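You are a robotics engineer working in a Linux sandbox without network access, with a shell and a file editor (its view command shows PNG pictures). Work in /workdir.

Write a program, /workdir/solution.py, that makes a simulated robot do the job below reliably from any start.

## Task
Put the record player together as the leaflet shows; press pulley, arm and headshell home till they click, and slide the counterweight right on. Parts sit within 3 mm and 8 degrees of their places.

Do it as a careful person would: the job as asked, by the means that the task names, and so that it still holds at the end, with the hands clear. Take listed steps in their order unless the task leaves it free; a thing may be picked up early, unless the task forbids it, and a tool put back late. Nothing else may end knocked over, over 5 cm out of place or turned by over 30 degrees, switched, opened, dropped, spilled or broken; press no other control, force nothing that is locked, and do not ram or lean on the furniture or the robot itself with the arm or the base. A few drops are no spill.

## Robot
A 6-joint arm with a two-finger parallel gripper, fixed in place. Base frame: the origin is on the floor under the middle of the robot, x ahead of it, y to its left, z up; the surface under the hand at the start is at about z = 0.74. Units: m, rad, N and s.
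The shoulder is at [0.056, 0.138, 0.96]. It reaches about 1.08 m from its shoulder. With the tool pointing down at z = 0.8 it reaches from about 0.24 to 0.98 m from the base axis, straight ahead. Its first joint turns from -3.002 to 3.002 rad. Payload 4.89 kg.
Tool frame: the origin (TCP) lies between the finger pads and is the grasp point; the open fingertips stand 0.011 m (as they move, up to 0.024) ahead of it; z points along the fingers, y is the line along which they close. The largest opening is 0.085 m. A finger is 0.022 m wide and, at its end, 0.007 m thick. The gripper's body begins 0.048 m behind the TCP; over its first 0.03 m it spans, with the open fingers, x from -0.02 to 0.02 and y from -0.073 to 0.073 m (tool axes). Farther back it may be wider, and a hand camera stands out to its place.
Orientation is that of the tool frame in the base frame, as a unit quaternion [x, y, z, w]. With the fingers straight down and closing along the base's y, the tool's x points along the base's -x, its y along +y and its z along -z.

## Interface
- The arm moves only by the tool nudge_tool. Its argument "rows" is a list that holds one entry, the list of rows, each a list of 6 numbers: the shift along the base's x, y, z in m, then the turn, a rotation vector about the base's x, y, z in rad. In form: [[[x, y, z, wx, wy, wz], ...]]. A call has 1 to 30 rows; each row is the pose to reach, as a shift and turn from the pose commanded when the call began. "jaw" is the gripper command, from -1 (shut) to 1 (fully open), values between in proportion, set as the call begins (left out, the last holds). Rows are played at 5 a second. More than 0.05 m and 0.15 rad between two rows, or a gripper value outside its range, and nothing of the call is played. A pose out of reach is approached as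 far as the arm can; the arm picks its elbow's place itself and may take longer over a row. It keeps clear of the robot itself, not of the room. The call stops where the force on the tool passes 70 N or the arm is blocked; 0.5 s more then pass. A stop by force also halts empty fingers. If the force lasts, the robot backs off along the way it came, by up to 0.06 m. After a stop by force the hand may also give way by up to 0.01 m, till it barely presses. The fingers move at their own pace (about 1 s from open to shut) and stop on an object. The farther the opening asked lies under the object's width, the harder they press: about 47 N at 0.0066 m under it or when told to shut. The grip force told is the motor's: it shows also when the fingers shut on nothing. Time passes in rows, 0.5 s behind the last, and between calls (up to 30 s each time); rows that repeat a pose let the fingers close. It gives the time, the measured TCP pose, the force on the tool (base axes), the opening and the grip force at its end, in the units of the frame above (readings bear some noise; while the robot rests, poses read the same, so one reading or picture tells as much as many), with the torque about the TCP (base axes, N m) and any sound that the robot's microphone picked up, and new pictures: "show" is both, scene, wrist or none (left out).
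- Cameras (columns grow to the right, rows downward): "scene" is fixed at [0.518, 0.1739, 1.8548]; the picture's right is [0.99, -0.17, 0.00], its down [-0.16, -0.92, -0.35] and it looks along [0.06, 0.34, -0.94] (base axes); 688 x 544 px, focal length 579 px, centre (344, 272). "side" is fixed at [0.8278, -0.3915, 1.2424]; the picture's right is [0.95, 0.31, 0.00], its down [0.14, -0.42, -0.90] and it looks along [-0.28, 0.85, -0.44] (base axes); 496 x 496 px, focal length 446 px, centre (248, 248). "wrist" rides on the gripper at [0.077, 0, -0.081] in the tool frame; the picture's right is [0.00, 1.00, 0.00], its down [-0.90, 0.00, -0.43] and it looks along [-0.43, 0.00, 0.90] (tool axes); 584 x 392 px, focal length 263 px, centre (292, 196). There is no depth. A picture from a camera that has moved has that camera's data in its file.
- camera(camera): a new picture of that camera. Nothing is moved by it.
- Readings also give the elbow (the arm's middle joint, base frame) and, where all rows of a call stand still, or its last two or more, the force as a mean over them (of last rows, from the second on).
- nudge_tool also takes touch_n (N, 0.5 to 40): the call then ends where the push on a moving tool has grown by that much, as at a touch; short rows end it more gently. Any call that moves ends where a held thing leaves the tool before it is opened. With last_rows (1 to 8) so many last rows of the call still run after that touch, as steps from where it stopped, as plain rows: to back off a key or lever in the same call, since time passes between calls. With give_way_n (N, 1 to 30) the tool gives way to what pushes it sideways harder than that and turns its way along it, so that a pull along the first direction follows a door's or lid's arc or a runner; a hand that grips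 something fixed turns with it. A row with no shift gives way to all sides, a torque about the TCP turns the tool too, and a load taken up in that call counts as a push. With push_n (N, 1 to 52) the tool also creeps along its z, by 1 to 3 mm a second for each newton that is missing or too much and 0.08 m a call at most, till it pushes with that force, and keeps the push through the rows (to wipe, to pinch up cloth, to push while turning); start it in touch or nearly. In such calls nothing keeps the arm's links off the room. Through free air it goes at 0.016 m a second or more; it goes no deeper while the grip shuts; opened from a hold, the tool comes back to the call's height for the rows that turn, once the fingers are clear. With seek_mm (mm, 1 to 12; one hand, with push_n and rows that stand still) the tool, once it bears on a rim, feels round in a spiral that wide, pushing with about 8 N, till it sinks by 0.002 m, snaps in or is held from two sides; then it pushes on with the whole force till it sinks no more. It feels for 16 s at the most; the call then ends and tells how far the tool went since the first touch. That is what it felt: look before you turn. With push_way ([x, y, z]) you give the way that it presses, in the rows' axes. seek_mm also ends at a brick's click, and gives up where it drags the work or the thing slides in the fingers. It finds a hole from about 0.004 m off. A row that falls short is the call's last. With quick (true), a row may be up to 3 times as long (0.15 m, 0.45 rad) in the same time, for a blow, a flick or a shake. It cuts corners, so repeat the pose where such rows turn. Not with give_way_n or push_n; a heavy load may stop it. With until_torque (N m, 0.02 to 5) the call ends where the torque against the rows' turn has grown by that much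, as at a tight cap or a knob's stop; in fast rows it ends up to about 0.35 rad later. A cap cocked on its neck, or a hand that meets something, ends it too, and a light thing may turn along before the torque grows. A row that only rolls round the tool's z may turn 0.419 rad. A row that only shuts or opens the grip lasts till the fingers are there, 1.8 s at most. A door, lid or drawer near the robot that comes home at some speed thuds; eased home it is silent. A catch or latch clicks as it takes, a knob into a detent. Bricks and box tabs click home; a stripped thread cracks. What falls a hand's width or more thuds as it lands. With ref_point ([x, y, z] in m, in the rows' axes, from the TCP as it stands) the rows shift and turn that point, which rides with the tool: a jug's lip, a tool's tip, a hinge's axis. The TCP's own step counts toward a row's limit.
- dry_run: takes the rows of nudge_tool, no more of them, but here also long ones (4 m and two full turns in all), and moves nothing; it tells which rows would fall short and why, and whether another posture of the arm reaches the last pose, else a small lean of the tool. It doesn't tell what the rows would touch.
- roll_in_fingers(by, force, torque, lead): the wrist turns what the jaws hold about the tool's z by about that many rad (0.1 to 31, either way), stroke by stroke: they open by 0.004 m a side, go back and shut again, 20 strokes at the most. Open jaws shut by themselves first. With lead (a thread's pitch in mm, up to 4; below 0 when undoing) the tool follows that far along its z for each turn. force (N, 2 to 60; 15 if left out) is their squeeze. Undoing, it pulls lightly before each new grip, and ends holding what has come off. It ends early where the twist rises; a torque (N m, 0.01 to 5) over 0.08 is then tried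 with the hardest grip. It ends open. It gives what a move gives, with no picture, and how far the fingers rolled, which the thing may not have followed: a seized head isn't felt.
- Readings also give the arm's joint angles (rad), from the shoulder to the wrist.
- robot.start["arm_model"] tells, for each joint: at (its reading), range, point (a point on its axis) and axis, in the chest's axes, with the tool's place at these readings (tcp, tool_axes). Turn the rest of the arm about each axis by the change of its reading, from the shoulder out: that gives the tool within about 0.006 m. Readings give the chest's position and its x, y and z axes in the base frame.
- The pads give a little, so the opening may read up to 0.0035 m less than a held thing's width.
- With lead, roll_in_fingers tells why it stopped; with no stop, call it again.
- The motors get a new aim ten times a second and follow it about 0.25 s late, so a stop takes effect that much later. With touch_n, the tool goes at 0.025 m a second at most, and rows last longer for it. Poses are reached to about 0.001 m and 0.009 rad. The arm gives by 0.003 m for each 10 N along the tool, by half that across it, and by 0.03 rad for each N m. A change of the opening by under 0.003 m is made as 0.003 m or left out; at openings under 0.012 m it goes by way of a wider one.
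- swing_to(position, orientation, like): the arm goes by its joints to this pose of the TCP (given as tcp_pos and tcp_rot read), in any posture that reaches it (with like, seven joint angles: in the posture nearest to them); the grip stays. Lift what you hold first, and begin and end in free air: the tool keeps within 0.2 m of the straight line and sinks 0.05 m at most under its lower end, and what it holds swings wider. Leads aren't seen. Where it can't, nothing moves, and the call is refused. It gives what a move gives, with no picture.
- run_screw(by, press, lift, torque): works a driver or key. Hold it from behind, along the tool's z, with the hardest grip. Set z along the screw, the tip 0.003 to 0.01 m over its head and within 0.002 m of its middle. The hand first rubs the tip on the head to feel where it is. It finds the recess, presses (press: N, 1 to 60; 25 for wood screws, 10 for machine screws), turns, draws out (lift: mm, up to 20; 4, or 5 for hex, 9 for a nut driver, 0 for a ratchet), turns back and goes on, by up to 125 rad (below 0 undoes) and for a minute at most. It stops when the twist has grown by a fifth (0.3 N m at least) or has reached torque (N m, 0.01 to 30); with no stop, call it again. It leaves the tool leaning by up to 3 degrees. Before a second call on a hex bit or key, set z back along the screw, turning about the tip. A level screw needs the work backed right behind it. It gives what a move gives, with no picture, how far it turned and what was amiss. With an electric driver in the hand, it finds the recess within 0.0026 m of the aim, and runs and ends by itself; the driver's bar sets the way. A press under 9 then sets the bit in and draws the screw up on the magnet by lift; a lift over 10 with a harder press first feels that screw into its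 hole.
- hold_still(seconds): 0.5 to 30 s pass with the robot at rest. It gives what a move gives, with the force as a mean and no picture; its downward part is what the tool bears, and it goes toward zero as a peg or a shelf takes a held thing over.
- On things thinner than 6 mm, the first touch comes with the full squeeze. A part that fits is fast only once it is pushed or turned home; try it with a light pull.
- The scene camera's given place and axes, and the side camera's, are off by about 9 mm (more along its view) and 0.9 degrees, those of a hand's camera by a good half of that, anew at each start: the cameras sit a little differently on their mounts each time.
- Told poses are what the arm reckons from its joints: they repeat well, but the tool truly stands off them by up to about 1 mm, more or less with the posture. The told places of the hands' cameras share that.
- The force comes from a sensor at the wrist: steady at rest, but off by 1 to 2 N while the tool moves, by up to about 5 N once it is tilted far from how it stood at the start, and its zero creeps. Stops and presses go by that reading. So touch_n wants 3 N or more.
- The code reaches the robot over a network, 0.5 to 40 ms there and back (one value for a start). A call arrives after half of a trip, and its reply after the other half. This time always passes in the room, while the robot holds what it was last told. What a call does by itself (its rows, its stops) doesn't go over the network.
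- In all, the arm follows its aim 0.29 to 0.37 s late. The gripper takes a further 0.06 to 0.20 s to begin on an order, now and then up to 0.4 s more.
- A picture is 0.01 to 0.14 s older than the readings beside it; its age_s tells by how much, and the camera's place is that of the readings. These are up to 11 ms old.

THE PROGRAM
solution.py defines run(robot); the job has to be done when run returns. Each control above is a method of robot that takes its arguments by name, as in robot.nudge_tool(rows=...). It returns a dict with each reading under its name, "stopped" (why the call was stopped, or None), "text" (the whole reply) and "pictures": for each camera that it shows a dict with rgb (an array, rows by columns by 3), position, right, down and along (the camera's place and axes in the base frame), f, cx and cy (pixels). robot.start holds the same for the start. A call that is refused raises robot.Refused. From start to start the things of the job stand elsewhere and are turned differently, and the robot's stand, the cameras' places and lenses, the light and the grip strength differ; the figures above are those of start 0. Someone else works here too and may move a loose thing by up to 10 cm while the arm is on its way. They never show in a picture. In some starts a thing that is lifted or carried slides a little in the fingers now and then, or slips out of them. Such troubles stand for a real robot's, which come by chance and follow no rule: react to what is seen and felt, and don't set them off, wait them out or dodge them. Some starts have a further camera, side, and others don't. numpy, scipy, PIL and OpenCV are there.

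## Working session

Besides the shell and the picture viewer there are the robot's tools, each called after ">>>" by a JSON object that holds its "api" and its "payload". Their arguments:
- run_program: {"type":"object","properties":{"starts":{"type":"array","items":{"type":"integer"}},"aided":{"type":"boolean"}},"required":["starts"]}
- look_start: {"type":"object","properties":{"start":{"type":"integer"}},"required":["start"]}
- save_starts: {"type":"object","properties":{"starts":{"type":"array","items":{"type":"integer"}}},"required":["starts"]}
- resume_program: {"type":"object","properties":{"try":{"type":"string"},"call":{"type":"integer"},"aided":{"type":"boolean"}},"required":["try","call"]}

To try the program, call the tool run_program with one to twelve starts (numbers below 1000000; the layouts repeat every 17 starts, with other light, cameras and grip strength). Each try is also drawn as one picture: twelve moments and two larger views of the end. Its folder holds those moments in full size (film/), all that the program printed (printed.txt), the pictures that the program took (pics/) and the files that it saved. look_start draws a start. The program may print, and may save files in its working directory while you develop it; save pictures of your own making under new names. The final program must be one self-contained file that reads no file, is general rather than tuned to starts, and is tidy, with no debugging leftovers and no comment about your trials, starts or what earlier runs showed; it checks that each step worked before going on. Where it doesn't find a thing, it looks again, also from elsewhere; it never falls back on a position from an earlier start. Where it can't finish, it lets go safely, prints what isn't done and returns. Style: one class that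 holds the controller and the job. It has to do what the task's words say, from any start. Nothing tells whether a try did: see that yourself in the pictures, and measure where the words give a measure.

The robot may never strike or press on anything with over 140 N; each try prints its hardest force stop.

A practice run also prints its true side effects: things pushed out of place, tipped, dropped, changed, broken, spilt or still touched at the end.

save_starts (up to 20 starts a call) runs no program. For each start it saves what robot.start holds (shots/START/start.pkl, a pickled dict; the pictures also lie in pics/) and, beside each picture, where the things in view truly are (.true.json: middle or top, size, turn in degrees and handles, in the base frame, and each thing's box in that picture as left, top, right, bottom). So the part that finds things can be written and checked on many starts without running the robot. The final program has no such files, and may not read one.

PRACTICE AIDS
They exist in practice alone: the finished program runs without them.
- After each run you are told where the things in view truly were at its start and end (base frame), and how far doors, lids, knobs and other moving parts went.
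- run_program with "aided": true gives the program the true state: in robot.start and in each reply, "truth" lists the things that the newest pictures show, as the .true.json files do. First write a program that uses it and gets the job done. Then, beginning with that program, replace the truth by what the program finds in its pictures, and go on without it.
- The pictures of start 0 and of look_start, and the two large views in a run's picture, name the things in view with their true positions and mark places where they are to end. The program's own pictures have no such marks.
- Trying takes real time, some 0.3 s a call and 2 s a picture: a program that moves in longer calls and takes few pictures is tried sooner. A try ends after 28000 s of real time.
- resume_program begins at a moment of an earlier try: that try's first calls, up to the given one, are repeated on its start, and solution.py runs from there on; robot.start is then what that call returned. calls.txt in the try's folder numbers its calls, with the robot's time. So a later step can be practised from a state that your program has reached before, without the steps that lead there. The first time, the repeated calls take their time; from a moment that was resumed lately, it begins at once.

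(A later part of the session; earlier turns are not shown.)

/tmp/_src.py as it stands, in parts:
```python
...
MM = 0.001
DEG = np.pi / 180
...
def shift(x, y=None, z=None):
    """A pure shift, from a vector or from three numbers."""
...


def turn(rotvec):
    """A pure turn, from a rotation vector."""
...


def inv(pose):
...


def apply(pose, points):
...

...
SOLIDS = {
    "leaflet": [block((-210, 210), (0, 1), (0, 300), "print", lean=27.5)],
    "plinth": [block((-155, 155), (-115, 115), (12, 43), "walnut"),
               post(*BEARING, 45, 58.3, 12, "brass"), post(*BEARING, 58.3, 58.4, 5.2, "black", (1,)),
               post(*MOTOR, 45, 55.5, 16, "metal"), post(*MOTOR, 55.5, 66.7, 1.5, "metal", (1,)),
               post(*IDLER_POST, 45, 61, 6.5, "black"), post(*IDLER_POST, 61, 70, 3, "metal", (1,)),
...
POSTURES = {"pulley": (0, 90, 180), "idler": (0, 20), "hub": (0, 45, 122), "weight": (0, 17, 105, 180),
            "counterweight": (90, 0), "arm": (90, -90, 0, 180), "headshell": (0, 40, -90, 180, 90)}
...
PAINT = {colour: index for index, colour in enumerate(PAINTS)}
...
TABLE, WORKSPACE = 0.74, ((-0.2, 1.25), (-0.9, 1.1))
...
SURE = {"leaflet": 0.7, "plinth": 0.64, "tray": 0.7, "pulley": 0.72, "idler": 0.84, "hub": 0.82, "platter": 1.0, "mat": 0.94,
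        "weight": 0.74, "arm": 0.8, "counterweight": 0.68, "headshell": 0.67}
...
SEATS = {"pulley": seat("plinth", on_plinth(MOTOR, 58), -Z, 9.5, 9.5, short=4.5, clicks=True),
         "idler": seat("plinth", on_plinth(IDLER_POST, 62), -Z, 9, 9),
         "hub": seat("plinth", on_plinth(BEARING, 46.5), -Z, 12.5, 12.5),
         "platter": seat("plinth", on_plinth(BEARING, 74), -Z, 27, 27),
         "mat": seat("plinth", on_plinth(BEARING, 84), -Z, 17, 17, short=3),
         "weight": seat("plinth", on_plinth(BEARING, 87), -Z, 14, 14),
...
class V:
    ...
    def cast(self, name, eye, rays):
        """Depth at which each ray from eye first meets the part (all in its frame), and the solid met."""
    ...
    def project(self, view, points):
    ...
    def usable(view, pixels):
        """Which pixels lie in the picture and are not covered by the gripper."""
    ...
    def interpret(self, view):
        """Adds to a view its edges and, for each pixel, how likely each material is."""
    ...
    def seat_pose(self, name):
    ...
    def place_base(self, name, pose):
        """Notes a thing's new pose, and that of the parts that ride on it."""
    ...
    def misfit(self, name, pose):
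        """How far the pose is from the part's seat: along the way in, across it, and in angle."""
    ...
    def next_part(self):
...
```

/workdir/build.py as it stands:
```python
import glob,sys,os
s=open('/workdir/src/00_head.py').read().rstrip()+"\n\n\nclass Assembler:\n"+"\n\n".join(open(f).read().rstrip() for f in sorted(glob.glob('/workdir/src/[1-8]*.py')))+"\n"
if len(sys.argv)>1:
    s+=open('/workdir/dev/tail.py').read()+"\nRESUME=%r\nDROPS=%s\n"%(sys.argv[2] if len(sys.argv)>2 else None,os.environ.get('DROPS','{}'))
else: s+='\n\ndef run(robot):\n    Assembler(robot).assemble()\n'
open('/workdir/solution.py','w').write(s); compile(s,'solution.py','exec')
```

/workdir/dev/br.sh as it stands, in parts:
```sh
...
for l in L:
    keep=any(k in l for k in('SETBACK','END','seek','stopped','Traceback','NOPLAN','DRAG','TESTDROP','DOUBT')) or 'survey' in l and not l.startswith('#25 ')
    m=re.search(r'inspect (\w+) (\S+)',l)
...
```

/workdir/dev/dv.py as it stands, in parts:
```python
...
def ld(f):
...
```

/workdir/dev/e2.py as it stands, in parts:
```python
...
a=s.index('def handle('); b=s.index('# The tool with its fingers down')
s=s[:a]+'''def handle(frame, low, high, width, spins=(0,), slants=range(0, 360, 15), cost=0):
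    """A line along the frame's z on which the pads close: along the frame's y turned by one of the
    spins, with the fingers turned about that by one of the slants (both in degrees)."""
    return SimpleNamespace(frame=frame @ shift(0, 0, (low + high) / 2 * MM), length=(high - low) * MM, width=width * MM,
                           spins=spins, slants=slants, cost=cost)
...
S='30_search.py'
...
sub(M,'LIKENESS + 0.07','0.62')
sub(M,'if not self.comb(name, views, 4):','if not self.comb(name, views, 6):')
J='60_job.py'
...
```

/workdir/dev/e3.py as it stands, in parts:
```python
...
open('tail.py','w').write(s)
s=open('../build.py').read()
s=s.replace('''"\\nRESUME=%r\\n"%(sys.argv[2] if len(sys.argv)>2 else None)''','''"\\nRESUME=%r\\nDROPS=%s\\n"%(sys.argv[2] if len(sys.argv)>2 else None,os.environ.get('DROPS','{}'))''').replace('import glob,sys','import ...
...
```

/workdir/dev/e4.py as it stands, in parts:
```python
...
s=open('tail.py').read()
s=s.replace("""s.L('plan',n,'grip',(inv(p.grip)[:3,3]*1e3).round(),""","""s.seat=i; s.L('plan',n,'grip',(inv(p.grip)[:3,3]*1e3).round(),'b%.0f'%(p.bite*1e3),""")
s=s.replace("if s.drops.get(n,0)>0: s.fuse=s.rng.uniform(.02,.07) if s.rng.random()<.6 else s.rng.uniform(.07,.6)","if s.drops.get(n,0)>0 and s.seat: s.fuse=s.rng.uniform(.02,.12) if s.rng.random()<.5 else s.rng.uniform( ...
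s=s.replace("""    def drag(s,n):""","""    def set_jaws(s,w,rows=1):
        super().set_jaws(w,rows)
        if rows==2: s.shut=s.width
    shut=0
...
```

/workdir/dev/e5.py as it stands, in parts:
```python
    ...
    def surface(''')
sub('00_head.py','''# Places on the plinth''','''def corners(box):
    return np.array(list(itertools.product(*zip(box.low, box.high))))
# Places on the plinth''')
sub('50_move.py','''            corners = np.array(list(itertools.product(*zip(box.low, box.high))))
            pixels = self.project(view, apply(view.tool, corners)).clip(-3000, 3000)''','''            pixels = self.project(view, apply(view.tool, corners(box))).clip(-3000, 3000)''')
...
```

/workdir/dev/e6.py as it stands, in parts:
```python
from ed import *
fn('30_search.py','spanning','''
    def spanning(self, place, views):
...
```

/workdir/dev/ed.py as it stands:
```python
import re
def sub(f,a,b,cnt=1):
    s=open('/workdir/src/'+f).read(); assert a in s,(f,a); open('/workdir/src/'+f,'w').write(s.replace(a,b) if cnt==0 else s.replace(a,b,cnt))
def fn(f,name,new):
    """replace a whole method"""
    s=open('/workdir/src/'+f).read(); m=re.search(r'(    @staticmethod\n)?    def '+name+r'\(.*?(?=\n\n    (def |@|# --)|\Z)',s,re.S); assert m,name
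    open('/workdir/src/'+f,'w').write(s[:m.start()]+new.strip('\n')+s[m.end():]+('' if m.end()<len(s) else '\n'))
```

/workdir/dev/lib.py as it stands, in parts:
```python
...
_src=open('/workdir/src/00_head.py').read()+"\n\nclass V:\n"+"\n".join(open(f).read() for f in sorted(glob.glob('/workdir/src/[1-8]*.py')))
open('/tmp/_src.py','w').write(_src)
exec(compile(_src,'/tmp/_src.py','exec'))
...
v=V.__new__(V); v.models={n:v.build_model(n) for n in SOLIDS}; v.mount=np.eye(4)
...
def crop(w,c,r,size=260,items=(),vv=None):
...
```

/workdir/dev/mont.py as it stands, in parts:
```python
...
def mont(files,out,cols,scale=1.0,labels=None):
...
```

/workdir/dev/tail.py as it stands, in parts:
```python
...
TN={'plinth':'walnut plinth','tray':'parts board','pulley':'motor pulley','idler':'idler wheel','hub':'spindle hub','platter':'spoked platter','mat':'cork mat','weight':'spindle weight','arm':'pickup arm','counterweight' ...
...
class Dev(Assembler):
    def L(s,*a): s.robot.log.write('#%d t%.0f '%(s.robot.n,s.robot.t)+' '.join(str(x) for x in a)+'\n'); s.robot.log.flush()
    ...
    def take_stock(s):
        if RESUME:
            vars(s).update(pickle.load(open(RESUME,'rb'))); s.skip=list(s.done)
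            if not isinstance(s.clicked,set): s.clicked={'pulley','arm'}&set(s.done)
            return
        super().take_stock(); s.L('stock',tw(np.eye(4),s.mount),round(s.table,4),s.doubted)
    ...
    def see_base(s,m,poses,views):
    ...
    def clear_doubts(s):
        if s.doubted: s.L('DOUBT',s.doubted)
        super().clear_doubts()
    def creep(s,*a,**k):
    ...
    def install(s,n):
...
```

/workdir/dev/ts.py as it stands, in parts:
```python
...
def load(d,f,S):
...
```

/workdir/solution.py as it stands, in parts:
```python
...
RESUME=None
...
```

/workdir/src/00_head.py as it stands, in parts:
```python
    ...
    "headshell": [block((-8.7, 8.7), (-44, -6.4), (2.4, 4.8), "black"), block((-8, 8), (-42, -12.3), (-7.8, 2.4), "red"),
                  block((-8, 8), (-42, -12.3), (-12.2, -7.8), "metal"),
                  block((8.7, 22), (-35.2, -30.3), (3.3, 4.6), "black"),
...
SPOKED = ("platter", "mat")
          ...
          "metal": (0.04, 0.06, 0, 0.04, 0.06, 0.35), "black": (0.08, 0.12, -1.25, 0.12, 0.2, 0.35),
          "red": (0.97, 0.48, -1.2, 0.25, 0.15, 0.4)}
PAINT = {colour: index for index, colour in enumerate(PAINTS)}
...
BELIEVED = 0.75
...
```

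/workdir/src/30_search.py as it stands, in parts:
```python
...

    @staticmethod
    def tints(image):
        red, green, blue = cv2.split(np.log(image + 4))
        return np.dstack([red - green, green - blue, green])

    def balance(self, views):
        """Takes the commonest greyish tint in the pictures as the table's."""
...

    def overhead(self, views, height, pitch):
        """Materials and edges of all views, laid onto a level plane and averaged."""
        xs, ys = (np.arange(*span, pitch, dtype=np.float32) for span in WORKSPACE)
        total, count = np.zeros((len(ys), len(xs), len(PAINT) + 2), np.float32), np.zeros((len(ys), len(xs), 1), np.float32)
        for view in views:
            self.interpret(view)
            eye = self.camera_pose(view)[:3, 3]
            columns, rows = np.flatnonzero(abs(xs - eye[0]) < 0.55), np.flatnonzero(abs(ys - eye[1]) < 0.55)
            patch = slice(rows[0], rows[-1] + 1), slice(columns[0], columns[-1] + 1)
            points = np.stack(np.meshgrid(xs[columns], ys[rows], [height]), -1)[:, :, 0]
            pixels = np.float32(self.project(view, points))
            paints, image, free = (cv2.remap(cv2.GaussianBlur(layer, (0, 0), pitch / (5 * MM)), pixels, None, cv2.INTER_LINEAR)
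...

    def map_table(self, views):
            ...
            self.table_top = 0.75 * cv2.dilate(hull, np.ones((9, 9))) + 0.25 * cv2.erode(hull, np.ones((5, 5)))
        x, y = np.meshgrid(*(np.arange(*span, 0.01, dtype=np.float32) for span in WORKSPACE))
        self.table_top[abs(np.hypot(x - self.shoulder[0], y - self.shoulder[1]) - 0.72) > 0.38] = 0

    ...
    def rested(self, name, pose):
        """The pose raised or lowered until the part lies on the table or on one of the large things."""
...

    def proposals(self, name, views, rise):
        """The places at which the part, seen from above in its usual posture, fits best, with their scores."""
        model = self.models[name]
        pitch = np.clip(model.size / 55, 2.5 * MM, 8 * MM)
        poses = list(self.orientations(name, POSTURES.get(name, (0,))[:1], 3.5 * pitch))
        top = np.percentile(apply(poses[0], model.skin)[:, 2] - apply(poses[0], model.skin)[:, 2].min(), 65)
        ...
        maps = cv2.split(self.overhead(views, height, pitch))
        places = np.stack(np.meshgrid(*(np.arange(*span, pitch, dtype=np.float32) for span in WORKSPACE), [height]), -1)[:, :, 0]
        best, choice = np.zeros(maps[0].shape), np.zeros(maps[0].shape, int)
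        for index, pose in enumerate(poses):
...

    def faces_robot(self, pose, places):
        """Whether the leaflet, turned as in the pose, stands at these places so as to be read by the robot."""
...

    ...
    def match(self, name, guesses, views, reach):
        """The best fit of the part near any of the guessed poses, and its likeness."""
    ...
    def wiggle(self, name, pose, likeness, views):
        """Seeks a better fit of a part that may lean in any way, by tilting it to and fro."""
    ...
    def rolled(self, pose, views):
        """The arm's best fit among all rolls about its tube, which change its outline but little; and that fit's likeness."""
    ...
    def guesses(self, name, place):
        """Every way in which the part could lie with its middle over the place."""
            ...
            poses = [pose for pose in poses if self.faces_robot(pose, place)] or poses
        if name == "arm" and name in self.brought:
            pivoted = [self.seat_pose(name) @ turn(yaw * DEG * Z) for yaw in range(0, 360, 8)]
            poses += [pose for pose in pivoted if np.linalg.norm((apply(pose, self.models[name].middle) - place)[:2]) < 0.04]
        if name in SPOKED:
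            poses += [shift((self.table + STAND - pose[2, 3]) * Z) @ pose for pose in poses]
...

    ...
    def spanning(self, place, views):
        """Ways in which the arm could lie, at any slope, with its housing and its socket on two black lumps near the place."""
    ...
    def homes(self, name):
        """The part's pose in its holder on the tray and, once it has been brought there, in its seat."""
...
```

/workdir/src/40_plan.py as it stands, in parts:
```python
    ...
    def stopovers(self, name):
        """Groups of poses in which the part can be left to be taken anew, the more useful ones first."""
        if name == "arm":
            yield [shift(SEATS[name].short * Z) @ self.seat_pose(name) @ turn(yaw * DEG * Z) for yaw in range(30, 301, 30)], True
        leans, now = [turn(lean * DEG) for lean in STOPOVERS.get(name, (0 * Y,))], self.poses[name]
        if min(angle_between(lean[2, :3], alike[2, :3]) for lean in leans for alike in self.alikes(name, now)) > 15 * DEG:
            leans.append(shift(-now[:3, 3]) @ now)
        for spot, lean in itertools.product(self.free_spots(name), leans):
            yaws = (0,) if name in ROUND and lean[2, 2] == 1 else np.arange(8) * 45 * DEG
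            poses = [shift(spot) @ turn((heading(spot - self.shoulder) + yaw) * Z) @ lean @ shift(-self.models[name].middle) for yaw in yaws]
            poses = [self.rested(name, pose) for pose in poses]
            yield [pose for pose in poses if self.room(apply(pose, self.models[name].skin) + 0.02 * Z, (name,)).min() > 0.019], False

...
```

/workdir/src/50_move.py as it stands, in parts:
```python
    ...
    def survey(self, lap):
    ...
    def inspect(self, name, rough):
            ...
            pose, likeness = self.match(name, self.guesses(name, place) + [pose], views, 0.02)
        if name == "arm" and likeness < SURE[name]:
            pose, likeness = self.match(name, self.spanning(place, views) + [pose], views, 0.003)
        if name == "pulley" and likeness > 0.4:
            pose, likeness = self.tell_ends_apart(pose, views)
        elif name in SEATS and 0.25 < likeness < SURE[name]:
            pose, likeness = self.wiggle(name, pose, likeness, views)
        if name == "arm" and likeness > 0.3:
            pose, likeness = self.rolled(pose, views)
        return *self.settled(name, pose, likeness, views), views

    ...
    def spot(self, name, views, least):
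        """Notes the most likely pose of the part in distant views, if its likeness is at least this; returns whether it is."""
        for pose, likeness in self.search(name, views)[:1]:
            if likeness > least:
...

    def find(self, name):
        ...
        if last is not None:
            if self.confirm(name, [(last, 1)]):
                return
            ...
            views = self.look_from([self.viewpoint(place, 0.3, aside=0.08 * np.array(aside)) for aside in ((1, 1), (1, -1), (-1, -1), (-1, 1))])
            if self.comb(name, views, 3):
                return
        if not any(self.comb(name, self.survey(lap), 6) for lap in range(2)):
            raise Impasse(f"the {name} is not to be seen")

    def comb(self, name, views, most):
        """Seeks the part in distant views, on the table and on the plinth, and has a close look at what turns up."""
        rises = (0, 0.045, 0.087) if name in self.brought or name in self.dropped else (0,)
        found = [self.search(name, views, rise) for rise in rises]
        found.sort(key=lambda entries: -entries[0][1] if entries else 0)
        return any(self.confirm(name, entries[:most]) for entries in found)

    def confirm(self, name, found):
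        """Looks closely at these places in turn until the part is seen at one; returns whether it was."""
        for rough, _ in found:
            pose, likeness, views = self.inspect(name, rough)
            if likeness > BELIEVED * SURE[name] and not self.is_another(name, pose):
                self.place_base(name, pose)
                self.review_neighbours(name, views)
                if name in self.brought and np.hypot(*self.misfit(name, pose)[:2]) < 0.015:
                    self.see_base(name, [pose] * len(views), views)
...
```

```bash
cd /workdir/dev; export OMP_NUM_THREADS=1 OPENBLAS_NUM_THREADS=1; cat > e7.py <<'E'
from ed import *
sub('30_search.py','''        if name == "arm" and name in self.brought:
            pivoted = [self.seat_pose(name) @ turn(yaw * DEG * Z) for yaw in range(0, 360, 8)]
            poses += [pose for pose in pivoted if np.linalg.norm((apply(pose, self.models[name].middle) - place)[:2]) < 0.04]
''','')
sub('50_move.py','''        if name == "arm" and likeness < SURE[name]:
            pose, likeness = self.match(name, self.spanning(place, views) + [pose], views, 0.003)
        if name == "pulley" and likeness > 0.4:
            pose, likeness = self.tell_ends_apart(pose, views)
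        elif name in SEATS and 0.25 < likeness < SURE[name]:
            pose, likeness = self.wiggle(name, pose, likeness, views)
        if name == "arm" and likeness > 0.3:
            pose, likeness = self.rolled(pose, views)
''','''            if name == "arm":
                pose, likeness = self.match(name, self.spanning(place, views) + [pose], views, 0.003)
        if name == "arm":
            pose, likeness = self.rolled(pose, views)
        elif name == "pulley" and likeness > 0.4:
            pose, likeness = self.tell_ends_apart(pose, views)
        elif name in SEATS and 0.25 < likeness < SURE[name]:
            pose, likeness = self.wiggle(name, pose, likeness, views)
''')
sub('30_search.py','''    def proposals(self, name, views, rise):
        """The places at which the part, seen from above in its usual posture, fits best, with their scores."""''','''    def proposals(self, name, views, rise, lean):
        """The places at which the part, seen from above at this lean, fits best, with their scores."""''')
sub('30_search.py','POSTURES.get(name, (0,))[:1], 3.5','[lean], 3.5')
E
python3 e7.py; cat > t12.py <<'E'
from dv import *
def test(f,n,S):
    vars(v).update(pickle.load(open(S,'rb'))); D=ld(f); W=D['views']; c=np.array(D['truth'][TN[n]]['centre']); print(f,c)
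    for lean in POSTURES[n]:
        t0=time.time(); F=v.proposals(n,W,0,lean)
        print(' ',lean,'%.0fs'%(time.time()-t0),['%.2f%s'%(s,'*' if np.linalg.norm(apply(P,v.models[n].middle)[:2]-c[:2])<.02 else '') for P,s in F])
    P=v.rested(n,shift(c)); near=v.best_views(n,P,W); print('  match',v.match(n,v.guesses(n,c),near,.02)[1])
for f in ('481','546'): test('/workdir/runs/017_start60/d_%s_survey.pk'%f,'headshell',sorted(glob.glob('/workdir/runs/017_start60/state_*headshell.pk'))[1])
E
python3 t12.py; ls ../runs/*/d_*survey.pk | grep -v d_025 | tr '\n' ' '
```

```text
/workdir/runs/017_start60/d_481_survey.pk [0.57 0.23 0.75]
  0 4s ['0.88', '0.87', '0.81', '0.80', '0.80', '0.79', '0.79']
  40 4s ['0.80', '0.78', '0.77', '0.77', '0.76', '0.76', '0.75']
  -90 4s ['0.89', '0.89', '0.89', '0.88', '0.88', '0.88', '0.87']
  180 3s ['1.11', '1.06', '1.04', '1.03', '1.02', '1.02', '1.02']
  90 4s ['0.91', '0.91', '0.91', '0.88', '0.88', '0.88', '0.87']
  match 0.499977836735633
/workdir/runs/017_start60/d_546_survey.pk [0.57 0.23 0.75]
  0 4s ['0.86', '0.81', '0.81', '0.80', '0.79', '0.78', '0.77']
  40 4s ['0.78', '0.77', '0.76', '0.75', '0.75', '0.74*', '0.74']
  -90 4s ['0.93', '0.91*', '0.90', '0.90', '0.90', '0.90', '0.87']
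  180 3s ['1.13', '1.06*', '1.06', '1.05', '1.05', '1.05', '1.04']
  90 4s ['0.91', '0.91', '0.89', '0.89', '0.88', '0.88', '0.87']
  match 0.5938860904473866
../runs/010_start11/d_026_survey.pk ../runs/010_start11/d_065_survey.pk ../runs/010_start11/d_323_survey.pk ../runs/010_start11/d_345_survey.pk ../runs/010_start11/d_369_survey.pk ../runs/011_start19/d_024_survey.pk ../runs/011_start20/d_024_survey.pk ../runs/011_start20/d_1005_survey.pk ../runs/011_start20/d_1065_survey.pk ../runs/011_start20/d_1101_survey.pk ../runs/011_start20/d_1133_survey.pk ../runs/011_start20/d_1187_survey.pk ../runs/011_start20/d_1223_survey.pk ../runs/011_start20/d_1255_survey.pk ../runs/011_start20/d_1315_survey.pk ../runs/011_start20/d_1351_survey.pk ../runs/011_start20/d_1375_survey.pk ../runs/011_start20/d_287_survey.pk ../runs/011_start20/d_329_survey.pk ../runs/011_start20/d_367_survey.pk ../runs/011_start20/d_427_survey.pk ../runs/011_start20/d_463_survey.pk ../runs/011_start20/d_495_survey.pk ../runs/011_start20/d_549_survey.pk ../runs/011_start20/d_585_survey.pk ../runs/011_start20/d_617_survey.pk ../runs/011_start20/d_677_survey.pk ../runs/011_start20/d_719_survey.pk ../runs/011_start20/d_743_survey.pk ../runs/011_start20/d_803_survey.pk ../runs/011_start20/d_839_survey.pk ../runs/011_start20/d_877_survey.pk ../runs/011_start20/d_937_survey.pk ../runs/011_start20/d_973_survey.pk ../runs/011_start21/d_1004_survey.pk ../runs/011_start21/d_1054_survey.pk ../runs/011_start21/d_353_survey.pk ../runs/011_start21/d_402_survey.pk ../runs/011_start21/d_446_survey.pk ../runs/011_start21/d_506_survey.pk ../runs/011_start21/d_550_survey.pk ../runs/011_start21/d_588_survey.pk ../runs/011_start21/d_655_survey.pk ../runs/011_start21/d_698_survey.pk ../runs/011_start21/d_736_survey.pk ../runs/011_start21/d_802_survey.pk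 ../runs/011_start21/d_845_survey.pk ../runs/011_start21/d_883_survey.pk ../runs/011_start21/d_955_survey.pk ../runs/011_start22/d_149_survey.pk ../runs/011_start22/d_214_survey.pk ../runs/011_start22/d_255_survey.pk ../runs/011_start22/d_296_survey.pk ../runs/011_start22/d_344_survey.pk ../runs/011_start22/d_386_survey.pk ../runs/011_start22/d_435_survey.pk ../runs/011_start22/d_484_survey.pk ../runs/011_start22/d_532_survey.pk ../runs/011_start22/d_581_survey.pk ../runs/013_start37/d_026_survey.pk ../runs/013_start38/d_026_survey.pk ../runs/013_start38/d_457_survey.pk ../runs/013_start38/d_479_survey.pk ../runs/013_start44/d_024_survey.pk ../runs/013_start44/d_100_survey.pk ../runs/013_start44/d_154_survey.pk ../runs/013_start45/d_026_survey.pk ../runs/017_start60/d_481_survey.pk ../runs/017_start60/d_546_survey.pk ../runs/017_start63/d_367_survey.pk 
```

```bash
cd /workdir/dev; export OMP_NUM_THREADS=1 OPENBLAS_NUM_THREADS=1; cat > t13.py <<'E'
from dv import *
D=ld('/workdir/runs/017_start60/d_481_survey.pk'); W=D['views']; c=np.array(D['truth']['headshell']['centre']); ims=[]
for w in v.best_views('headshell',shift(c),W,4):
    v.interpret(w); ims.append(crop(w,c,.06,370))
for w in v.best_views('headshell',shift(c),W,4):
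    w.image=w.paints[...,[PAINT['red'],PAINT['brass'],PAINT['black']]]*255; ims.append(crop(w,c,.25,370))
D=ld('/workdir/runs/017_start60/d_574_insp_headshell.pk')
for w in D['views']: ims.append(crop(w,apply(D['items'][0][1],v.models['headshell'].middle),.04,370,D['items']))
mont(ims,'/workdir/dev/a.png',4,1,['']*12)
E
python3 t13.py
```

```text
(no output)
```

View /workdir/dev/a.png

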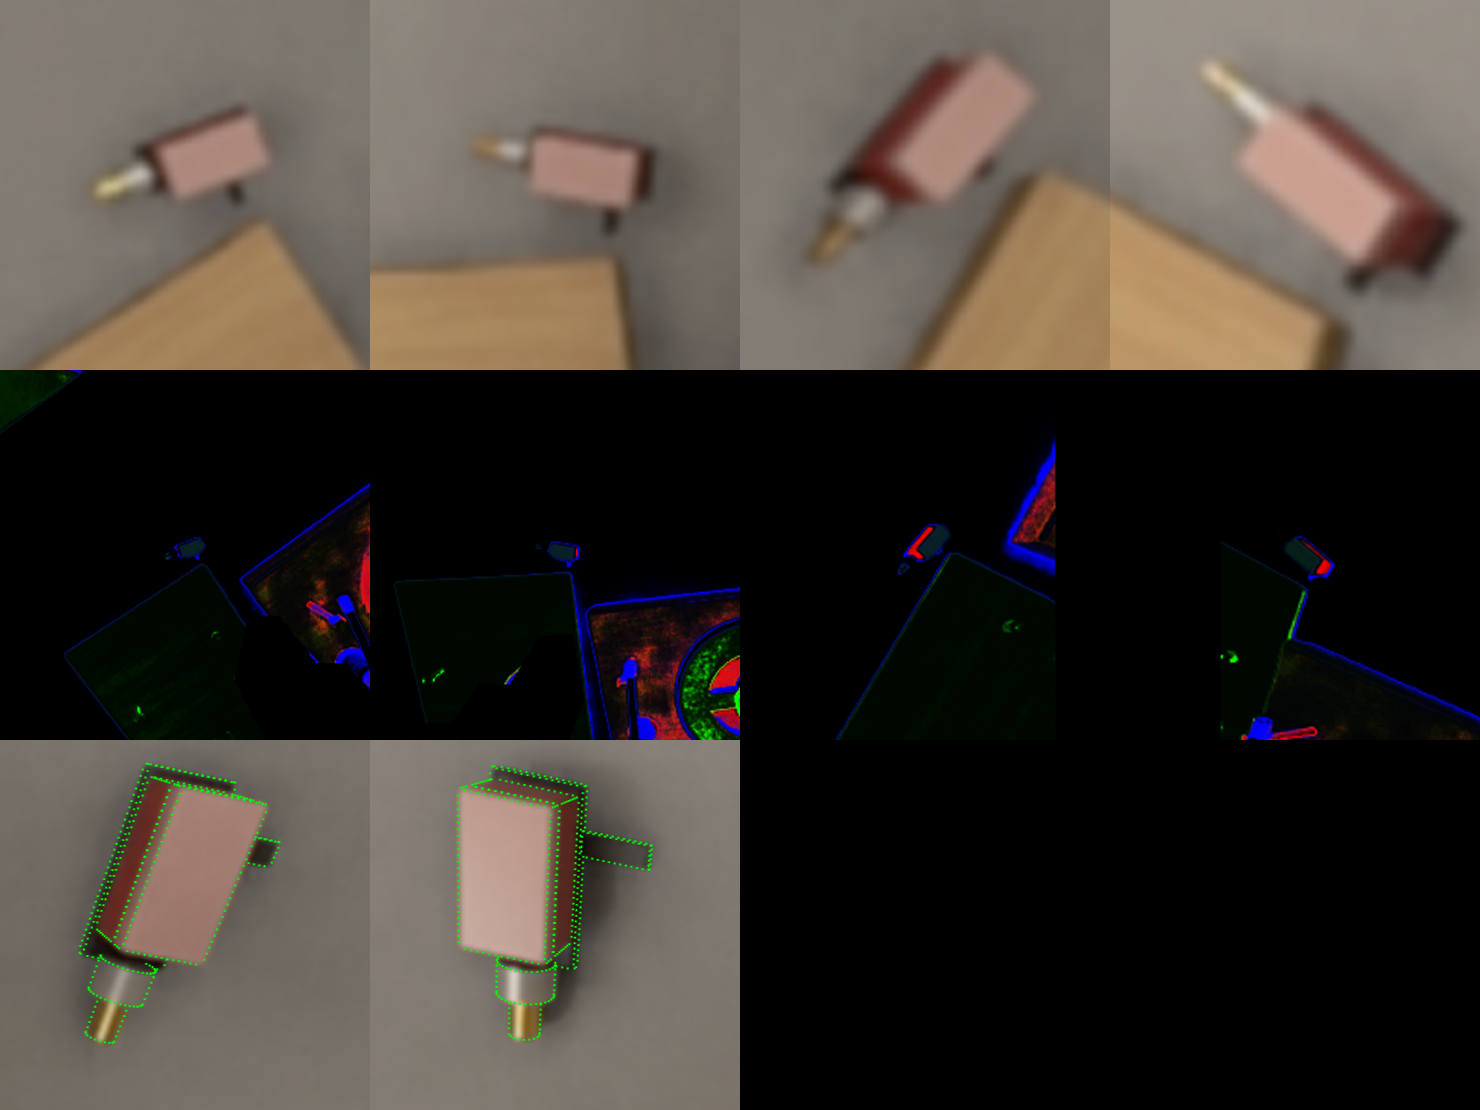

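```bash
cd /workdir/dev; export OMP_NUM_THREADS=1 OPENBLAS_NUM_THREADS=1; cat > e8.py <<'E'
from ed import *
sub('30_search.py','''    def proposals(self, name, views, rise, lean):
        """The places at which the part, seen from above at this lean, fits best, with their scores."""''','''    def proposals(self, name, views, rise):
        """The places at which the part, seen from above in its usual posture, fits best, with their scores."""''')
sub('30_search.py','[lean], 3.5','POSTURES.get(name, (0,))[:1], 3.5')
sub('30_search.py','''    def faces_robot(''','''    def strays(self, name, views):
        """The part at places where no view shows the ground that should be there, with how plainly that is so."""
        pitch = 3 * MM
        points = np.stack(np.meshgrid(*(np.arange(*span, pitch) for span in WORKSPACE), [self.table]), -1)[:, :, 0]
        heights, ground = points[..., 2].copy(), np.full(points.shape[:2], PAINT["table"])
        for other, pose in self.poses.items():
            middle, solids = apply(pose, self.models[other].middle), SOLIDS[other]
            near = (np.linalg.norm((points - middle)[..., :2], axis=-1) < self.models[other].size / 2) & (other != name)
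            depth, which = self.cast(other, apply(inv(pose), middle + 100 * Z), (points[near] - middle - 100 * Z) @ pose[:3, :3])
            tops = self.table + (1 - depth) * (middle[2] + 100 - self.table)
            ground[near] = np.where(tops > heights[near], np.array([PAINT[solid.colour] for solid in solids])[which], ground[near])
            heights[near] = np.maximum(heights[near], tops)
        points[..., 2] = heights + 6 * MM
        bare, shown = np.zeros(ground.shape), np.zeros(ground.shape)
        for view in views:
            self.interpret(view)
            pixels = self.project(view, points).reshape(-1, 2)
            seen = self.usable(view, pixels).reshape(ground.shape) & (np.linalg.norm(points - view.told[:3, 3], axis=-1) < 0.62)
            column, row = np.rint(pixels[seen.ravel()]).astype(int).T
            bare[seen] += np.minimum(1, 4 * view.paints[row, column, ground[seen]])
            shown += seen
        plain = np.isin(ground, [PAINT[colour] for colour in ("table", "wood", "walnut", "cork")])
        plain = plain & (cv2.morphologyEx(np.float32(heights), cv2.MORPH_GRADIENT, np.ones((3, 3))) < 4 * MM)
        odd = np.maximum(0, 1 - 1.5 * (bare + 0.3) / (shown + 0.3)) * plain * (cv2.resize(self.table_top, ground.shape[::-1]) > 0.9)
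        radius = np.clip(self.models[name].size / 4, 6 * MM, 20 * MM) / pitch
        scores, found = cv2.GaussianBlur(odd, (0, 0), 0.7 * radius) - cv2.GaussianBlur(odd, (0, 0), 2 * radius), []
        while len(found) < 5 and scores.max() > 0.03:
            row, column = np.unravel_index(scores.argmax(), scores.shape)
            found.append((self.rested(name, shift(points[row, column] - self.models[name].middle)), 0.7 + 1.5 * scores.max()))
            cv2.circle(scores, (int(column), int(row)), int(2.5 * radius), -1, -1)
        return found

    def faces_robot(''')
E
python3 e8.py; cat > t12.py <<'E'
from dv import *
D=ld('/workdir/runs/017_start60/d_574_insp_headshell.pk'); P=D['items'][0][1]
for f in sorted(glob.glob('/workdir/runs/017_start60/d_[567]*_insp_headshell.pk'))[5:12:2]:
  D=ld(f); P=D['items'][0][1]
  for w in D['views']:
    T=v.tints(w.image)-v.grey; px=lambda p:T[tuple(np.rint(v.project(w,apply(P,p))).astype(int)[::-1])]
    print(px(np.array([0,-27,-12.2])*MM)-[0,0,px(np.array([-45,-27,4.8])*MM)[2]],end=' ')
print()
def test(f,ns):
    run=os.path.dirname(f); k=int(f.split('/')[-1].split('_')[1]); S=sorted(glob.glob(run+'/state_*'),key=lambda s:int(s.split('_')[-2])); S=[s for s in S if int(s.split('_')[-2])<=k][-1:] or S[:1]
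    st=pickle.load(open(S[0],'rb')); vars(v).update(st); D=ld(f); W=D['views']
    if k<30: vars(v).update(st)
    for n in ns or [S[0].split('_')[-1][:-3]]:
        t=D['truth'].get(TN[n]); c=np.array(t['centre']) if t else apply(v.poses[n],v.models[n].middle)
        t0=time.time(); F=v.strays(n,W)
        print(f[14:-10],n,'%.0fs'%(time.time()-t0),' '.join('%.2f%s'%(s,'*' if np.linalg.norm(apply(P,v.models[n].middle)[:2]-c[:2])<(.07 if n=='arm' else .02) else '') for P,s in F))
if __name__=='__main__':
  for f in ('017_start60/d_481','017_start60/d_546','013_start44/d_100','013_start44/d_154','013_start38/d_457','017_start63/d_367'): test('/workdir/runs/%s_survey.pk'%f,None)
  for f in sorted(glob.glob('/workdir/runs/017*/d_02?_survey.pk')): test(f,['pulley','headshell','counterweight','hub'])
E
python3 t12.py
```

```text
[0.3  0.06 0.06] [0.3  0.06 0.11] [0.3  0.09 0.01] [0.29 0.07 0.16] [0.18 0.03 0.29] [0.29 0.07 0.15] [0.18 0.03 0.3 ] [0.28 0.07 0.14] [0.19 0.03 0.28] 
017_start60/d_481 headshell 2s 1.38 1.31 1.30* 1.29 1.24
017_start60/d_546 headshell 1s 1.36 1.30* 1.30 1.26 1.25
013_start44/d_100 pulley 2s 1.52* 1.45 1.37 1.36 1.34
013_start44/d_154 pulley 1s 1.47* 1.42 1.33 1.31 1.30
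013_start38/d_457 arm 2s 1.38 1.36 1.33 1.33 1.33
017_start63/d_367 arm 1s 1.18 1.11 1.07 1.04* 1.02
017_start57/d_025 pulley 2s 1.51* 1.45 1.42 1.39 1.29
017_start57/d_025 headshell 0s 1.21 1.19* 1.19 1.10 1.06
017_start57/d_025 counterweight 1s 1.43* 1.24 1.24 1.22 1.21
017_start57/d_025 hub 1s 1.36* 1.21 1.13 1.10 1.04
017_start58/d_025 pulley 1s 1.55* 1.49 1.46 1.42 1.35
017_start58/d_025 headshell 1s 1.27* 1.27 1.14 1.11 1.05
017_start58/d_025 counterweight 0s 1.38* 1.27 1.23 1.23 1.17
017_start58/d_025 hub 1s 1.33* 1.22 1.07 1.04 0.94
017_start59/d_025 pulley 1s 1.47* 1.41 1.38 1.37 1.32
017_start59/d_025 headshell 1s 1.24* 1.15 1.05 1.05 1.01
017_start59/d_025 counterweight 0s 1.38* 1.19 1.16 1.16 1.15
017_start59/d_025 hub 1s 1.31* 1.10 1.01 0.98 0.92
017_start60/d_025 pulley 1s 1.52* 1.45 1.41 1.40 1.33
017_start60/d_025 headshell 0s 1.26* 1.14 1.11 1.07 1.05
017_start60/d_025 counterweight 0s 1.36* 1.20 1.20 1.19 1.18
017_start60/d_025 hub 1s 1.38* 1.10 1.06 1.00 0.99
017_start63/d_025 pulley 2s 1.52* 1.48 1.46 1.38 1.33
017_start63/d_025 headshell 1s 1.22* 1.14 1.11 1.05 1.04
017_start63/d_025 counterweight 1s 1.42* 1.24 1.22 1.19 1.17
017_start63/d_025 hub 1s 1.33* 1.18 1.12 1.00 0.96
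```

```bash
cd /workdir/dev; export OMP_NUM_THREADS=1 OPENBLAS_NUM_THREADS=1; cat > t14.py <<'E'
from dv import *
import lib
src=open('/tmp/_src.py').read()
a=src.index('    def strays('); b=src.index('    def faces_robot(')
exec('class T:\n'+src[a:b].replace('        return found','        return found,odd,ground'),globals())
ims=[]
for f,n in (('017_start60/d_481','headshell'),('013_start44/d_100','pulley'),('017_start57/d_025','pulley'),('017_start63/d_367','arm')):
    f='/workdir/runs/%s_survey.pk'%f
    run=os.path.dirname(f); k=int(f.split('/')[-1].split('_')[1]); S=sorted(glob.glob(run+'/state_*'),key=lambda s:int(s.split('_')[-2])); S=[s for s in S if int(s.split('_')[-2])<=k][-1:] or S[:1]
    st=pickle.load(open(S[0],'rb')); vars(v).update(st); D=ld(f); W=D['views']
    if k<30: vars(v).update(st)
    F,odd,g=T.strays(v,n,W)
    im=np.uint8(np.dstack([g*25,odd*255,odd*255]))[::-1][80:580,60:440]; ims.append(np.ascontiguousarray(im))
mont(ims,'/workdir/dev/a.png',4,1,['']*4)
E
python3 t14.py
```

```text
(no output)
```

View /workdir/dev/a.png

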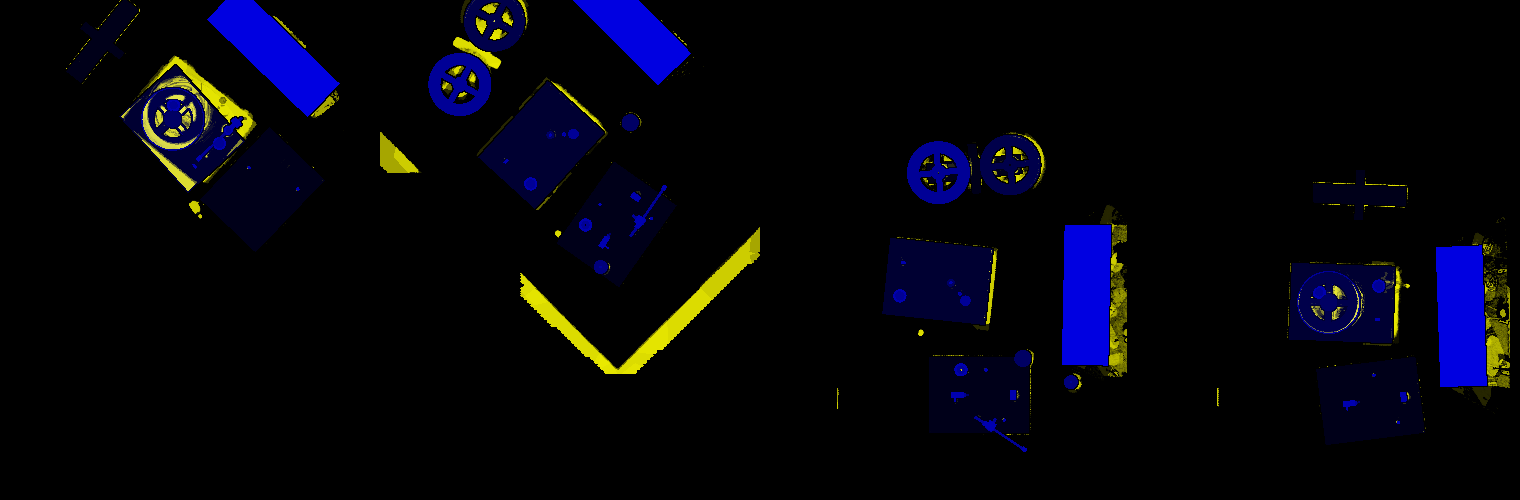

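```bash
cd /workdir/dev; export OMP_NUM_THREADS=1 OPENBLAS_NUM_THREADS=1; cat > e9.py <<'E'
from ed import *
sub('00_head.py','''"red": (0.97, 0.48, -1.2, 0.25, 0.15, 0.4)}''','''"red": (0.97, 0.48, -1.2, 0.25, 0.15, 0.4), "pink": (0.27, 0.06, 0.12, 0.06, 0.04, 0.22)}''')
sub('00_head.py','(-12.2, -7.8), "metal")','(-12.2, -7.8), "pink")')
fn('30_search.py','strays','''
    def relief(self, points, skip):
        """The height and the material of the known things' tops over these points of the table."""
        heights, paints = points[..., 2].copy(), np.full(points.shape[:-1], PAINT["table"])
        for name, pose in self.poses.items():
            eye = apply(pose, self.models[name].middle) + 100 * Z
            near = (np.linalg.norm((points - eye)[..., :2], axis=-1) < self.models[name].size / 2) & (name != skip)
            depth, which = self.cast(name, apply(inv(pose), eye), (points[near] - eye) @ pose[:3, :3])
            tops = eye[2] - depth * (eye[2] - self.table)
            paints[near] = np.where(tops > heights[near], [PAINT[SOLIDS[name][index].colour] for index in which], paints[near])
            heights[near] = np.maximum(heights[near], tops)
        return heights, paints

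    def strays(self, name, views):
        """Places at which the views show the part's colours and not the ground's, whatever its posture; with their scores."""
        points = self.grid(3 * MM, self.table)
        heights, ground = self.relief(points, name)
        points[..., 2] = heights + 6 * MM
        own = list({PAINT[solid.colour] for solid in SOLIDS[name]} - {PAINT["metal"]})
        bare, coloured, shown = np.zeros((3, *ground.shape))
        for view in views:
            self.interpret(view)
            pixels = self.project(view, points).reshape(-1, 2)
            seen = self.usable(view, pixels).reshape(ground.shape) & (np.linalg.norm(points - view.told[:3, 3], axis=-1) < 0.62)
            column, row = np.rint(pixels[seen.ravel()]).astype(int).T
            bare[seen] += np.minimum(1, 4 * view.paints[row, column, ground[seen]])
            coloured[seen] += np.minimum(1, 3 * view.paints[row, column][:, own].sum(1))
            shown += seen
        odd = np.maximum(0, 1 - 1.3 * bare / (shown + 0.01)) * coloured / (shown + 0.5)
        odd *= np.isin(ground, [PAINT[colour] for colour in ("table", "wood", "walnut", "cork")])
        odd *= cv2.morphologyEx(heights, cv2.MORPH_GRADIENT, np.ones((3, 3))) < 4 * MM
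        radius = np.clip(self.models[name].size / 4, 6 * MM, 20 * MM) / (3 * MM)
        scores, found = cv2.GaussianBlur(odd, (0, 0), 0.7 * radius) - cv2.GaussianBlur(odd, (0, 0), 2 * radius), []
        scores *= cv2.resize(self.table_top, scores.shape[::-1])
        while len(found) < 5 and scores.max() > 0.03:
            row, column = np.unravel_index(scores.argmax(), scores.shape)
            found.append((self.rested(name, shift(points[row, column] - self.models[name].middle)), 0.7 + 1.5 * scores.max()))
            cv2.circle(scores, (int(column), int(row)), int(2.5 * radius), -1, -1)
        return found
''')
sub('30_search.py','''    def overhead(self''','''    @staticmethod
    def grid(pitch, height):
        """Rows and columns of points that cover the workspace at this height."""
        return np.stack(np.meshgrid(*(np.arange(*span, pitch, dtype=np.float32) for span in WORKSPACE), [height]), -1)[:, :, 0]

    def overhead(self''')
sub('30_search.py','''        xs, ys = (np.arange(*span, pitch, dtype=np.float32) for span in WORKSPACE)
        total, count = np.zeros((len(ys), len(xs), len(PAINT) + 2), np.float32), np.zeros((len(ys), len(xs), 1), np.float32)
''','''        grid = self.grid(pitch, height)
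        total, count = (np.zeros((*grid.shape[:2], layers), np.float32) for layers in (len(PAINT) + 2, 1))
''')
sub('30_search.py','''np.flatnonzero(abs(xs - eye[0]) < 0.55), np.flatnonzero(abs(ys - eye[1]) < 0.55)''','''np.flatnonzero(abs(grid[0, :, 0] - eye[0]) < 0.55), np.flatnonzero(abs(grid[:, 0, 1] - eye[1]) < 0.55)''')
sub('30_search.py','''            points = np.stack(np.meshgrid(xs[columns], ys[rows], [height]), -1)[:, :, 0]
''','''            points = grid[patch]
''')
sub('30_search.py','''        x, y = np.meshgrid(*(np.arange(*span, 0.01, dtype=np.float32) for span in WORKSPACE))
        self.table_top[abs(np.hypot(x - self.shoulder[0], y - self.shoulder[1]) - 0.72) > 0.38] = 0''','''        self.table_top[abs(np.linalg.norm(self.grid(0.01, self.shoulder[2]) - self.shoulder, axis=-1) - 0.72) > 0.38] = 0''')
sub('30_search.py','''        places = np.stack(np.meshgrid(*(np.arange(*span, pitch, dtype=np.float32) for span in WORKSPACE), [height]), -1)[:, :, 0]
''','''        places = self.grid(pitch, height)
''')
sub('30_search.py','def proposals(self, name, views, rise):','def proposals(self, name, views, rise=0):')
fn('50_move.py','search','''
    def search(self, name, views, places):
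        """Fits the part at its homes and at these scored places in distant views; returns poses and likenesses, the likeliest first."""
        found = []
        for pose, score in [(pose, 1.3) for pose in self.homes(name)] + places:
            near = self.best_views(name, pose, views, 5 if name == "leaflet" else 3)
            if near:
                for reach in (0.08, 0.03, 0.012) if name == "leaflet" else (0.02,):
                    pose, likeness = self.match(name, self.guesses(name, apply(pose, self.models[name].middle)), near, reach)
                if likeness > (0.2 if name == "arm" else 0.3):
                    found.append((likeness + 0.5 * score, pose, likeness))
                if likeness > 0.7 and score > 1:
                    break
        return [entry[1:] for entry in sorted(found, key=lambda entry: -entry[0])]
''')
sub('50_move.py','self.search(name, views)[:1]','self.search(name, views, self.proposals(name, views))[:1]')
fn('50_move.py','comb','''
    def comb(self, name, views, most):
        """Seeks the part in distant views, on the table and on the plinth, and has a close look at what turns up."""
        places = [] if name in SPOKED or name not in SEATS else self.strays(name, views)
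        for rise in (0, 0.045, 0.087) if name in self.brought or name in self.dropped else (0,):
            places += self.proposals(name, views, rise)
        tried = []
        for rough, _ in self.search(name, views, places):
            middle = apply(rough, self.models[name].middle)
            if len(tried) < most and all(np.linalg.norm((middle - other)[:2]) > 0.015 for other in tried):
                tried.append(middle)
                if self.confirm(name, rough):
                    return True
        return False
''')
fn('50_move.py','confirm','''
    def confirm(self, name, rough):
        """Looks closely at this place and notes the part if it is there; returns whether it is."""
        pose, likeness, views = self.inspect(name, rough)
        if likeness < BELIEVED * SURE[name] or self.is_another(name, pose):
            return False
        self.place_base(name, pose)
        self.review_neighbours(name, views)
        if name in self.brought and np.hypot(*self.misfit(name, pose)[:2]) < 0.015:
            self.see_base(name, [pose] * len(views), views)
        return True
''')
sub('50_move.py','self.confirm(name, [(last, 1)])','self.confirm(name, last)')
sub('50_move.py','self.comb(name, views, 3)','self.comb(name, views, 4)')
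sub('50_move.py','self.survey(lap), 6)','self.survey(lap), 8)')
E
python3 e9.py; sed -i '2,8d' t12.py; python3 t12.py | head -14; grep -n "install\|KEEP\|def advance" tail.py
```

```text
017_start60/d_481 headshell 2s 1.29* 1.07 1.04 1.04 1.02
017_start60/d_546 headshell 1s 1.29* 1.13 1.09 1.06 1.06
013_start44/d_100 pulley 2s 1.32 1.28 1.26 1.26 1.18
013_start44/d_154 pulley 1s 1.31* 1.30 1.17 1.15 1.13
013_start38/d_457 arm 2s 1.15 1.03 1.03 0.98 0.92
017_start63/d_367 arm 1s 1.08 0.95* 0.93 0.92 0.92
017_start57/d_025 pulley 1s 1.34 1.32 1.22* 1.21 1.21
017_start57/d_025 headshell 1s 1.14* 1.11 1.09 1.06 1.04
017_start57/d_025 counterweight 1s 1.38* 1.14 1.10 1.05 1.04
017_start57/d_025 hub 1s 1.28* 1.09 1.09 0.99 0.99
017_start58/d_025 pulley 1s 1.31* 1.29 1.28 1.23 1.17
017_start58/d_025 headshell 1s 1.18* 1.13 1.04 1.04 1.01
017_start58/d_025 counterweight 1s 1.33* 1.13 1.05 1.04 1.02
017_start58/d_025 hub 1s 1.23* 0.81 0.80
23:KEEP=('mount','calibrated','grey','table','table_top','bare','poses','done','held','grip','clicked','presses','brought','dropped','doubted')
93:    def install(s,n):
95:        return super().install(n)
96:    def advance(s,n):
97:        pickle.dump({k:getattr(s,k) for k in KEEP},open('state_%03d_%s.pk'%(s.robot.n,n),'wb'))
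```

```bash
cd /workdir/dev; export OMP_NUM_THREADS=1 OPENBLAS_NUM_THREADS=1; python3 - <<'E'
from ed import *
sub('30_search.py',"* coloured / (shown + 0.5)\n","* (0.6 * shown + 0.4 * coloured) / (shown + 0.5)\n")
sub('30_search.py',"len(found) < 5 and scores","len(found) < 6 and scores")
s=open('tail.py').read()
s=s.replace("'brought','dropped','doubted')","'brought','dropped','doubted','tries')")
s=s.replace("""    def install(s,n):
        if RESUME and n in s.skip: s.skip.remove(n); s.done.remove(n); return True
        return super().install(n)
""","""    def next_part(s):
        return next((n for n in SEATS if n not in s.done and n not in SKIP),None)
    def rock(s,w,t):
        s.L('ROCK',t/DEG); super().rock(w,t)
""")
s=s.replace("""vars(s).update(pickle.load(open(RESUME,'rb'))); s.skip=list(s.done)
            if not isinstance(s.clicked,set): s.clicked={'pulley','arm'}&set(s.done)
""","""vars(s).update(pickle.load(open(RESUME,'rb')))
            if not isinstance(s.presses,dict): s.presses=dict.fromkeys(SEATS,0)
""")
s=s.replace("        if s.doubted: s.L('DOUBT',s.doubted)\n","        if 'weight' in SKIP: s.doubted.discard('weight')\n        if s.doubted: s.L('DOUBT',s.doubted)\n")
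open('tail.py','w').write(s)
s=open('../build.py').read()
s=s.replace('''DROPS=%s\\n"%(''','''DROPS=%s\\nSKIP=%r\\n"%(''').replace("os.environ.get('DROPS','{}'))","os.environ.get('DROPS','{}'),os.environ.get('SKIP','').split())")
open('../build.py','w').write(s)
E
sed -i "s/'TESTDROP','DOUBT'/'TESTDROP','DOUBT','ROCK','pop'/" br.sh
python3 t12.py | head -14 | cut -c1-80; cd ..; SKIP="pulley idler hub platter mat weight" DROPS="{'arm':2,'headshell':3}" python3 build.py dev; tail -3 solution.py
```

```text
017_start60/d_481 headshell 2s 1.30* 1.16 1.14 1.13 1.11 1.08
017_start60/d_546 headshell 1s 1.30* 1.19 1.15 1.14 1.11 1.08
013_start44/d_100 pulley 1s 1.33 1.31 1.28* 1.27 1.20 1.20
013_start44/d_154 pulley 1s 1.40* 1.27 1.21 1.19 1.17 1.15
013_start38/d_457 arm 1s 1.15 1.14 1.11 1.10 1.09 1.09
017_start63/d_367 arm 1s 1.06 1.02* 0.98 0.98 0.98 0.97
017_start57/d_025 pulley 1s 1.38* 1.34 1.34 1.29 1.29 1.22
017_start57/d_025 headshell 1s 1.19* 1.07 1.05 1.05 1.04 1.03
017_start57/d_025 counterweight 1s 1.42* 1.17 1.14 1.14 1.06 1.04
017_start57/d_025 hub 1s 1.32* 1.04 1.04 0.98 0.96 0.93
017_start58/d_025 pulley 1s 1.45* 1.39 1.32 1.30 1.29 1.22
017_start58/d_025 headshell 1s 1.24* 1.16 1.14 1.04 1.03 0.99
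017_start58/d_025 counterweight 1s 1.36* 1.15 1.12 1.10 1.07 1.07
017_start58/d_025 hub 1s 1.30* 1.02 1.01 0.91 0.91 0.87
RESUME=None
DROPS={'arm':2,'headshell':3}
SKIP=['pulley', 'idler', 'hub', 'platter', 'mat', 'weight']
```

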